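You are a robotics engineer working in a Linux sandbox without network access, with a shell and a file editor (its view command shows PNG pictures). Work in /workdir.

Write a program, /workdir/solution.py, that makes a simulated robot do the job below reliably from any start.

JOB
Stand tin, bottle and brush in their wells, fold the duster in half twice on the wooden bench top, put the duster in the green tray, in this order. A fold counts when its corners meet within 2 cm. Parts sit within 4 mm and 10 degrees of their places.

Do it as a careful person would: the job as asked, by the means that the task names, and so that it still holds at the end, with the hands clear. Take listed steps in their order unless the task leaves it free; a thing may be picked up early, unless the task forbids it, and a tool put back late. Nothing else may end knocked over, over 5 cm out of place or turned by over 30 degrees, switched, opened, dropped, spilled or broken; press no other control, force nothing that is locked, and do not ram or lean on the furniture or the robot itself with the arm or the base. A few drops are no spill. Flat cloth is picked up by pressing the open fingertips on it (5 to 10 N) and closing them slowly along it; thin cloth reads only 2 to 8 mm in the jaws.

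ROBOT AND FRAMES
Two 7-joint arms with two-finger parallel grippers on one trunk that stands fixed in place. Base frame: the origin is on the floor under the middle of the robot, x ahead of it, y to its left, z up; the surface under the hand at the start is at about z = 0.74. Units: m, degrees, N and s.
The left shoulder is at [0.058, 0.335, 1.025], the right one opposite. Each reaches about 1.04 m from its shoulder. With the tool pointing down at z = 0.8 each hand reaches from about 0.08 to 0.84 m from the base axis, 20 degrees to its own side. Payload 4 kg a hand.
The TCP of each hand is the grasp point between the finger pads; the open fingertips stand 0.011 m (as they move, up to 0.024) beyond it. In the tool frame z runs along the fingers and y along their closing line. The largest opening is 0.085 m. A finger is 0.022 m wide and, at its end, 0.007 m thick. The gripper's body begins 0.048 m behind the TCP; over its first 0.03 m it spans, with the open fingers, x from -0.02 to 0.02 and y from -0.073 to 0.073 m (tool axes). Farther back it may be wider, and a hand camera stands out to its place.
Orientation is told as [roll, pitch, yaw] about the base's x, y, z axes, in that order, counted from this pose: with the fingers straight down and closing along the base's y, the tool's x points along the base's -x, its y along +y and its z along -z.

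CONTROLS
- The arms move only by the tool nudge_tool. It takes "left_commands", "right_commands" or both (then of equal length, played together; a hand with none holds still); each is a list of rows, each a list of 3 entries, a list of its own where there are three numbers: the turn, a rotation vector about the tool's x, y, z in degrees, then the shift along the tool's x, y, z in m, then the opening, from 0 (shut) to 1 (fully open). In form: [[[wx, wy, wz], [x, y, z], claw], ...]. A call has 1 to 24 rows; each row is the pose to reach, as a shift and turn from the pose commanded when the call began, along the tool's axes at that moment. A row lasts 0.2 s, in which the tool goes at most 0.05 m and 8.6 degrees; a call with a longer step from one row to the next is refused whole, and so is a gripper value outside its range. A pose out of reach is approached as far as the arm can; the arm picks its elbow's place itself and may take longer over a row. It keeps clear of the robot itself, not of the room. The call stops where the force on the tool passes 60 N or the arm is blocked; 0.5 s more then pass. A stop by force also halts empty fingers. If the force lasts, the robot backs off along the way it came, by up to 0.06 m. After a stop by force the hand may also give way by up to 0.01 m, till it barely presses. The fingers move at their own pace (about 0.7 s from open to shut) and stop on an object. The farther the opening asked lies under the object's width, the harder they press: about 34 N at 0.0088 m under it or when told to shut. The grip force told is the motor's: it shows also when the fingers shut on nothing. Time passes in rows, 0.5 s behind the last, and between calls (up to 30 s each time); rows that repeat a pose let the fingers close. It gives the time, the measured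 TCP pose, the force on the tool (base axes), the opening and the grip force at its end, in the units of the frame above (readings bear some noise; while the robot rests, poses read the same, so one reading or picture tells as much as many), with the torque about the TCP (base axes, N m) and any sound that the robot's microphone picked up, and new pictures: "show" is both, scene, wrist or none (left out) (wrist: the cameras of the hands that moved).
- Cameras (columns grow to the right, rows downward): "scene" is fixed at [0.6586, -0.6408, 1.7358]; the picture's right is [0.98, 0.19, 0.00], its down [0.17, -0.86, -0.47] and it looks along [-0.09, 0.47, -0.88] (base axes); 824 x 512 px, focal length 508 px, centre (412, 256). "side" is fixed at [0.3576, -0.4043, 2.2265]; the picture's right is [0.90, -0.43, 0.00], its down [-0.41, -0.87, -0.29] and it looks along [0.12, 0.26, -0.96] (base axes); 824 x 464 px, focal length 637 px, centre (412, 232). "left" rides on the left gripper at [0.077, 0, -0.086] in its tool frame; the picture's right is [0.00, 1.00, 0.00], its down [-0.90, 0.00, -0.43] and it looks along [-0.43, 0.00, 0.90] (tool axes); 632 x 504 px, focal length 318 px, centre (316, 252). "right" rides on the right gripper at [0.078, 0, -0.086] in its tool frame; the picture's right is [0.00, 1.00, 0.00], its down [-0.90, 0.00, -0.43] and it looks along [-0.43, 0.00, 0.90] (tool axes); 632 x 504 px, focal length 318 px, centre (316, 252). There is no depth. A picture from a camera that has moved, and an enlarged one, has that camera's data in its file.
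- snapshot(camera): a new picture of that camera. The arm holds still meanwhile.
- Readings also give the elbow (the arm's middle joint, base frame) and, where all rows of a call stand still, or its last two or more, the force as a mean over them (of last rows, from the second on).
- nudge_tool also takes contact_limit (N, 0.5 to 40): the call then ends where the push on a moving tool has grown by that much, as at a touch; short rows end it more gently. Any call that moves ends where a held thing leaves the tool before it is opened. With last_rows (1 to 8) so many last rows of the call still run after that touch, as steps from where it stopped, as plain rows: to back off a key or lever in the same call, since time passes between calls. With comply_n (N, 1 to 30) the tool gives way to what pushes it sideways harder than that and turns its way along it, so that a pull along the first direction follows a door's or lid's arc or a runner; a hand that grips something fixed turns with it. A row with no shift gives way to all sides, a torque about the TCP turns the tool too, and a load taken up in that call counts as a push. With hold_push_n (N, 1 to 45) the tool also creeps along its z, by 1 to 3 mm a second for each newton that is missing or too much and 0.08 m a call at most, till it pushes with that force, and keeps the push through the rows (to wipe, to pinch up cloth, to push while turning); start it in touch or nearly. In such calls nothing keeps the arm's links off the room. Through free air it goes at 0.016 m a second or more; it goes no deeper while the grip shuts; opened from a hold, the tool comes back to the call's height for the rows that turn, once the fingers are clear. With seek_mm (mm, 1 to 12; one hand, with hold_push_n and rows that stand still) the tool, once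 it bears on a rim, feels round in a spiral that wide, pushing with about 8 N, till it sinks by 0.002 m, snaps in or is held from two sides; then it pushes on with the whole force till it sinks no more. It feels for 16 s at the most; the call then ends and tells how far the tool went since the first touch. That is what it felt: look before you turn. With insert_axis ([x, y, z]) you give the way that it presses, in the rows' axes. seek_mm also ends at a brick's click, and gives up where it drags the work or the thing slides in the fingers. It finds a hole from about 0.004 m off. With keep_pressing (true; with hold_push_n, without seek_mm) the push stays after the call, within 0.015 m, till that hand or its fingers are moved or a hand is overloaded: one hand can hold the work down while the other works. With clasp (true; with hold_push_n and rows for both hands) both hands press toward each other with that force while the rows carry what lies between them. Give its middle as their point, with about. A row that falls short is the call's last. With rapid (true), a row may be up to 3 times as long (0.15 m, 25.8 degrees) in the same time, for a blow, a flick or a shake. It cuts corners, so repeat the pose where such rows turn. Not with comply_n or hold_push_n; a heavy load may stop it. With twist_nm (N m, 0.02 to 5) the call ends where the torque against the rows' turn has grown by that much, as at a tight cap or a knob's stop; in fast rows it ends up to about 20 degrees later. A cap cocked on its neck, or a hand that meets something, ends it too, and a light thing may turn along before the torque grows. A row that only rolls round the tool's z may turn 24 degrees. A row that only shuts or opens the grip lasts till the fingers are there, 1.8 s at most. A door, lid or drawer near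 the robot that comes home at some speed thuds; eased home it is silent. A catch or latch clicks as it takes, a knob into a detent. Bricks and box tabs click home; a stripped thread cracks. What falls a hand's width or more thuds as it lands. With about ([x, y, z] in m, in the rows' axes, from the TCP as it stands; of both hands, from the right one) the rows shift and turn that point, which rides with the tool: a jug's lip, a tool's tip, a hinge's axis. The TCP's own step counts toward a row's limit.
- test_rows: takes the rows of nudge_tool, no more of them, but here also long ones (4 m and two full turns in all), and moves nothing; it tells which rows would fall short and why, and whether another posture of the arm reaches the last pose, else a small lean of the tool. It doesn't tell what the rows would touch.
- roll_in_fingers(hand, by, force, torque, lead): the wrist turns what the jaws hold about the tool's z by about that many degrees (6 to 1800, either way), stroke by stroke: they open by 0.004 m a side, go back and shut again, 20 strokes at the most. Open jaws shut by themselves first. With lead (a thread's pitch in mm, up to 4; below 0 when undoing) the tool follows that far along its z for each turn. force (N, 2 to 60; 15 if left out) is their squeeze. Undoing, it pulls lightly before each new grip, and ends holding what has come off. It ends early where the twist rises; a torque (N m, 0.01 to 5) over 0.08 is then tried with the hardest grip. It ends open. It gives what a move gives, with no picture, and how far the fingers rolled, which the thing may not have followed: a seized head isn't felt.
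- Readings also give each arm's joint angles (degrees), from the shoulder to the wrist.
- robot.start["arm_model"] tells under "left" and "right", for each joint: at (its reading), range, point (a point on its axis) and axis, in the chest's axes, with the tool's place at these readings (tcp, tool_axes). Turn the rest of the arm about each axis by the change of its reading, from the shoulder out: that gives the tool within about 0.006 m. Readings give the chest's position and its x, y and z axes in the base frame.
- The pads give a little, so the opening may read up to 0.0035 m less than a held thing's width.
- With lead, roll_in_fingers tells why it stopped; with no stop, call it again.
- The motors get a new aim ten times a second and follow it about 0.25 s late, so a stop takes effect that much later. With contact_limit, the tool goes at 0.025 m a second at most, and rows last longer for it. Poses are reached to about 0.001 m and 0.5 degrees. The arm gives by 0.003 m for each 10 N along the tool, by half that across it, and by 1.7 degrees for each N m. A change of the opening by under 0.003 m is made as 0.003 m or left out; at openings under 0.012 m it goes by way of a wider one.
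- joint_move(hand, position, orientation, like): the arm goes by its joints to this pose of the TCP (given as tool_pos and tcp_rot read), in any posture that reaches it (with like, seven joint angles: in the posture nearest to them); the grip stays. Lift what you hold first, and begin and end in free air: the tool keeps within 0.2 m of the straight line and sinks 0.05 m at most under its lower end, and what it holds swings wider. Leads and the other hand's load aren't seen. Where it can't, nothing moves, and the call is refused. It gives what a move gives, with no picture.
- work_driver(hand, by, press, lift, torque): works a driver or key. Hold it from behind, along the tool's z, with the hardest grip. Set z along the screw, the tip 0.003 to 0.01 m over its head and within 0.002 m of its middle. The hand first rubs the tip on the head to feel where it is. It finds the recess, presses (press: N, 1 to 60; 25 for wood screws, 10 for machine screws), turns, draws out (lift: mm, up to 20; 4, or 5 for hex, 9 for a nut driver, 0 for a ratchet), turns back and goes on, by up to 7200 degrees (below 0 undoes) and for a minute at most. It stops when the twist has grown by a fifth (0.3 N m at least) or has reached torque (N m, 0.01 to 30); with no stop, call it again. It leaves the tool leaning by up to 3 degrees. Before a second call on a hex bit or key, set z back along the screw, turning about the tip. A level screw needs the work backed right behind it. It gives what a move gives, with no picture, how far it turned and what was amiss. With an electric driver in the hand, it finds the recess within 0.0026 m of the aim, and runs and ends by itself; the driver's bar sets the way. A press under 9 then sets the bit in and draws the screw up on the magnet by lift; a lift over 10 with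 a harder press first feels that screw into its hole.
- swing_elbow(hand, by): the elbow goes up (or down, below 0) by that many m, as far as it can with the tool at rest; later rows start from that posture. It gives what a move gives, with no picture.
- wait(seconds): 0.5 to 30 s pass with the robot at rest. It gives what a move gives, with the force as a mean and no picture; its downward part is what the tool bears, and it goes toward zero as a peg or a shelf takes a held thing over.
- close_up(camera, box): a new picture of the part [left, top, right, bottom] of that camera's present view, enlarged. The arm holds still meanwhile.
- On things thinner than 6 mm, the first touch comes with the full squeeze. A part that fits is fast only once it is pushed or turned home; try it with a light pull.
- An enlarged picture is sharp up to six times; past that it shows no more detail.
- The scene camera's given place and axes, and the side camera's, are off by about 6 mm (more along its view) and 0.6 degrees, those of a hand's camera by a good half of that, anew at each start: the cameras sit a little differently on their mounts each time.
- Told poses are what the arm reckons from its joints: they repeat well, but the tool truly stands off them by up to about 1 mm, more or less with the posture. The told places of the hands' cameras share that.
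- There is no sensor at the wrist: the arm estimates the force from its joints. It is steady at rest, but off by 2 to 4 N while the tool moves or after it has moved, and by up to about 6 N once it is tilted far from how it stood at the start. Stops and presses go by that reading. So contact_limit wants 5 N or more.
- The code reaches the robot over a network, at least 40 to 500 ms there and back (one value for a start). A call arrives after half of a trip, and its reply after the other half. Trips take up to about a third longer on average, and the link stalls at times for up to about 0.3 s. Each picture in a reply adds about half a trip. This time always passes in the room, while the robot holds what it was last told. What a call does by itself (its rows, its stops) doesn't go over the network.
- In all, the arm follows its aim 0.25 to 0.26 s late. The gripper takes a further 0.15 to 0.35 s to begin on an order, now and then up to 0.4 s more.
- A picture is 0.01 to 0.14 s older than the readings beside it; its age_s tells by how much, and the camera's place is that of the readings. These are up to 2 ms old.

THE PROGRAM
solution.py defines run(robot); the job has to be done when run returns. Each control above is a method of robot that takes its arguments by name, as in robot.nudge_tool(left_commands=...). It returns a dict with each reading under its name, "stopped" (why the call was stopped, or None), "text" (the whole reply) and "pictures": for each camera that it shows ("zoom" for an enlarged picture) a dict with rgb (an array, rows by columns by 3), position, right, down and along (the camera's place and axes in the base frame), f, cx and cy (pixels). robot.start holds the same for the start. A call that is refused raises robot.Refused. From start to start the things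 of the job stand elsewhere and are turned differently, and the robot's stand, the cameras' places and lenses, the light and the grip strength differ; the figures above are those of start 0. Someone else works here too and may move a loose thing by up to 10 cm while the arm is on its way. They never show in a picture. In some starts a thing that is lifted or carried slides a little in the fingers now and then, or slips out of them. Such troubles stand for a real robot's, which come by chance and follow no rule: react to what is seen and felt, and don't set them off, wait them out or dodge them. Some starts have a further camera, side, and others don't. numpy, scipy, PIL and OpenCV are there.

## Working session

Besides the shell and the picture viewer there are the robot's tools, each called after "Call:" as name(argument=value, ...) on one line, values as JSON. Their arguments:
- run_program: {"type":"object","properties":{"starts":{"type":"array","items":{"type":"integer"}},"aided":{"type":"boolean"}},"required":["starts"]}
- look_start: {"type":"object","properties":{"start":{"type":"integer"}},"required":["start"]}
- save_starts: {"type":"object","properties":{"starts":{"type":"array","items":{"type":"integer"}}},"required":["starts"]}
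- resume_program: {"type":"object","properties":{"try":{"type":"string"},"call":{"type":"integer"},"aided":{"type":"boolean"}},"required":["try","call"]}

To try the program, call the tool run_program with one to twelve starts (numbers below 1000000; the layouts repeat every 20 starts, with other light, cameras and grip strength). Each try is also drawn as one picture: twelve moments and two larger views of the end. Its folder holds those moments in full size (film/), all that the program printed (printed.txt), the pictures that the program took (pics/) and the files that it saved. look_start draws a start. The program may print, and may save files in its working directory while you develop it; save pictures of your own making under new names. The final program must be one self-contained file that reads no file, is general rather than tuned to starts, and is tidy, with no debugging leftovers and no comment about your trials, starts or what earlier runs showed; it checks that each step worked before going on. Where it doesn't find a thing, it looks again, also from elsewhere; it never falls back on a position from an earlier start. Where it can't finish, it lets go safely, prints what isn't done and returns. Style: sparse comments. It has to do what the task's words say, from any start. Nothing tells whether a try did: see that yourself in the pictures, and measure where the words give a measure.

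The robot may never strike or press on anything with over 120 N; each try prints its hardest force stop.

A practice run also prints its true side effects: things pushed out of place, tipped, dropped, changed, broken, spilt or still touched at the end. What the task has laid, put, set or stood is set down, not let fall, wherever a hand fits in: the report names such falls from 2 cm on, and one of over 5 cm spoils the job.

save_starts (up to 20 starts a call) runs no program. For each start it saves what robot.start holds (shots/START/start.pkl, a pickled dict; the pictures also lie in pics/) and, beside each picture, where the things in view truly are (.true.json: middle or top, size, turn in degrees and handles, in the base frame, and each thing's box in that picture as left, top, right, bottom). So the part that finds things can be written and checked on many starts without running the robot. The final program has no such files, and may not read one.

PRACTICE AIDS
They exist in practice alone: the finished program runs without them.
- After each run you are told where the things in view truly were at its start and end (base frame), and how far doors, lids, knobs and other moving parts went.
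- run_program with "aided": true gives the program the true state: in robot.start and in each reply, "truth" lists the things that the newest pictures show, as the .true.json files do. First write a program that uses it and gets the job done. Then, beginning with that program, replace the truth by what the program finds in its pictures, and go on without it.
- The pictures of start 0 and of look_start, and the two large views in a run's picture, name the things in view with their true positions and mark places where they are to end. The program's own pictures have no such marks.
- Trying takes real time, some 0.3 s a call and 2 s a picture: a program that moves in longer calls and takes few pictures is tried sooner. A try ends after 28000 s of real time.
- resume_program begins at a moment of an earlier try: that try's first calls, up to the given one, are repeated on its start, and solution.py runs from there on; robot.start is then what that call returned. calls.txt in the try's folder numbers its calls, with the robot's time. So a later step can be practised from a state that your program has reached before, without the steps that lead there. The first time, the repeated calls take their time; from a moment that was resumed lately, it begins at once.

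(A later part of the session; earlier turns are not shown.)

View /tmp/ends.png

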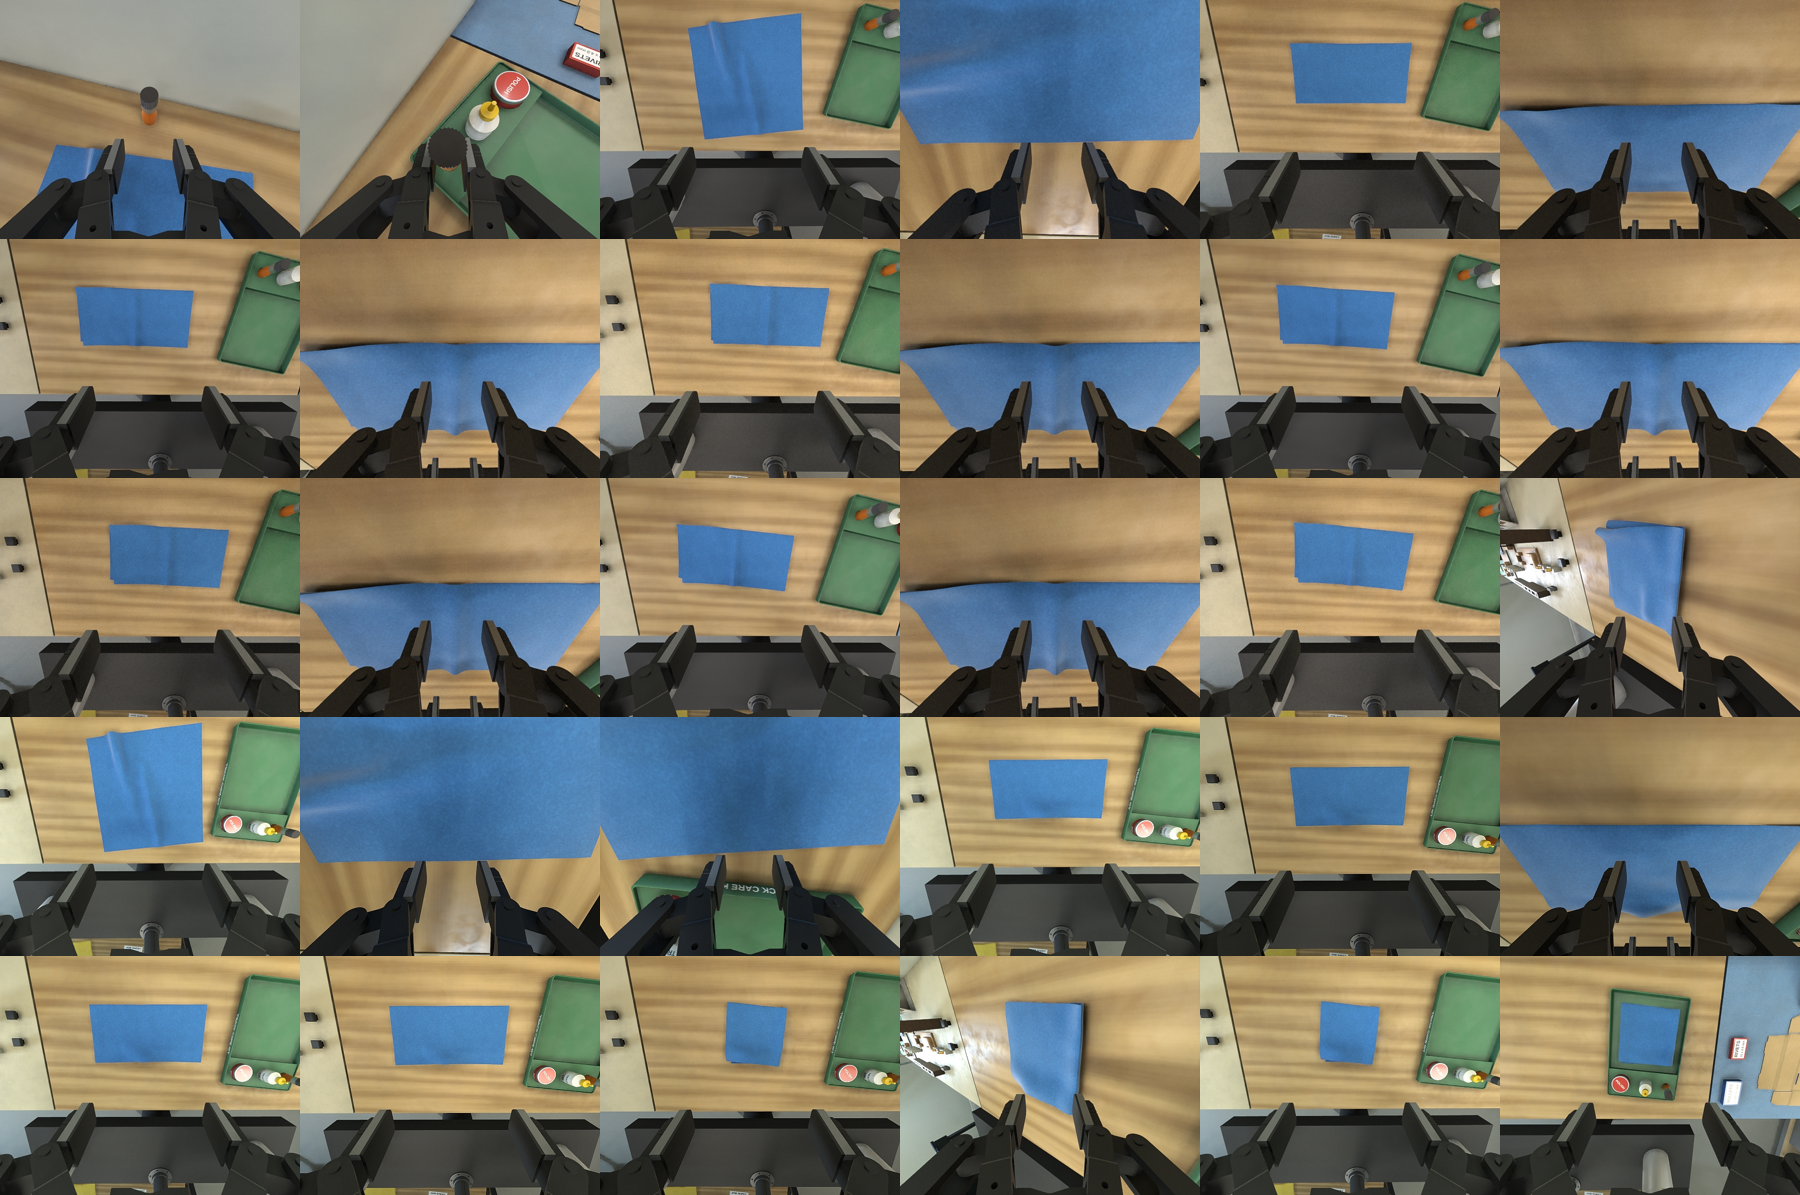

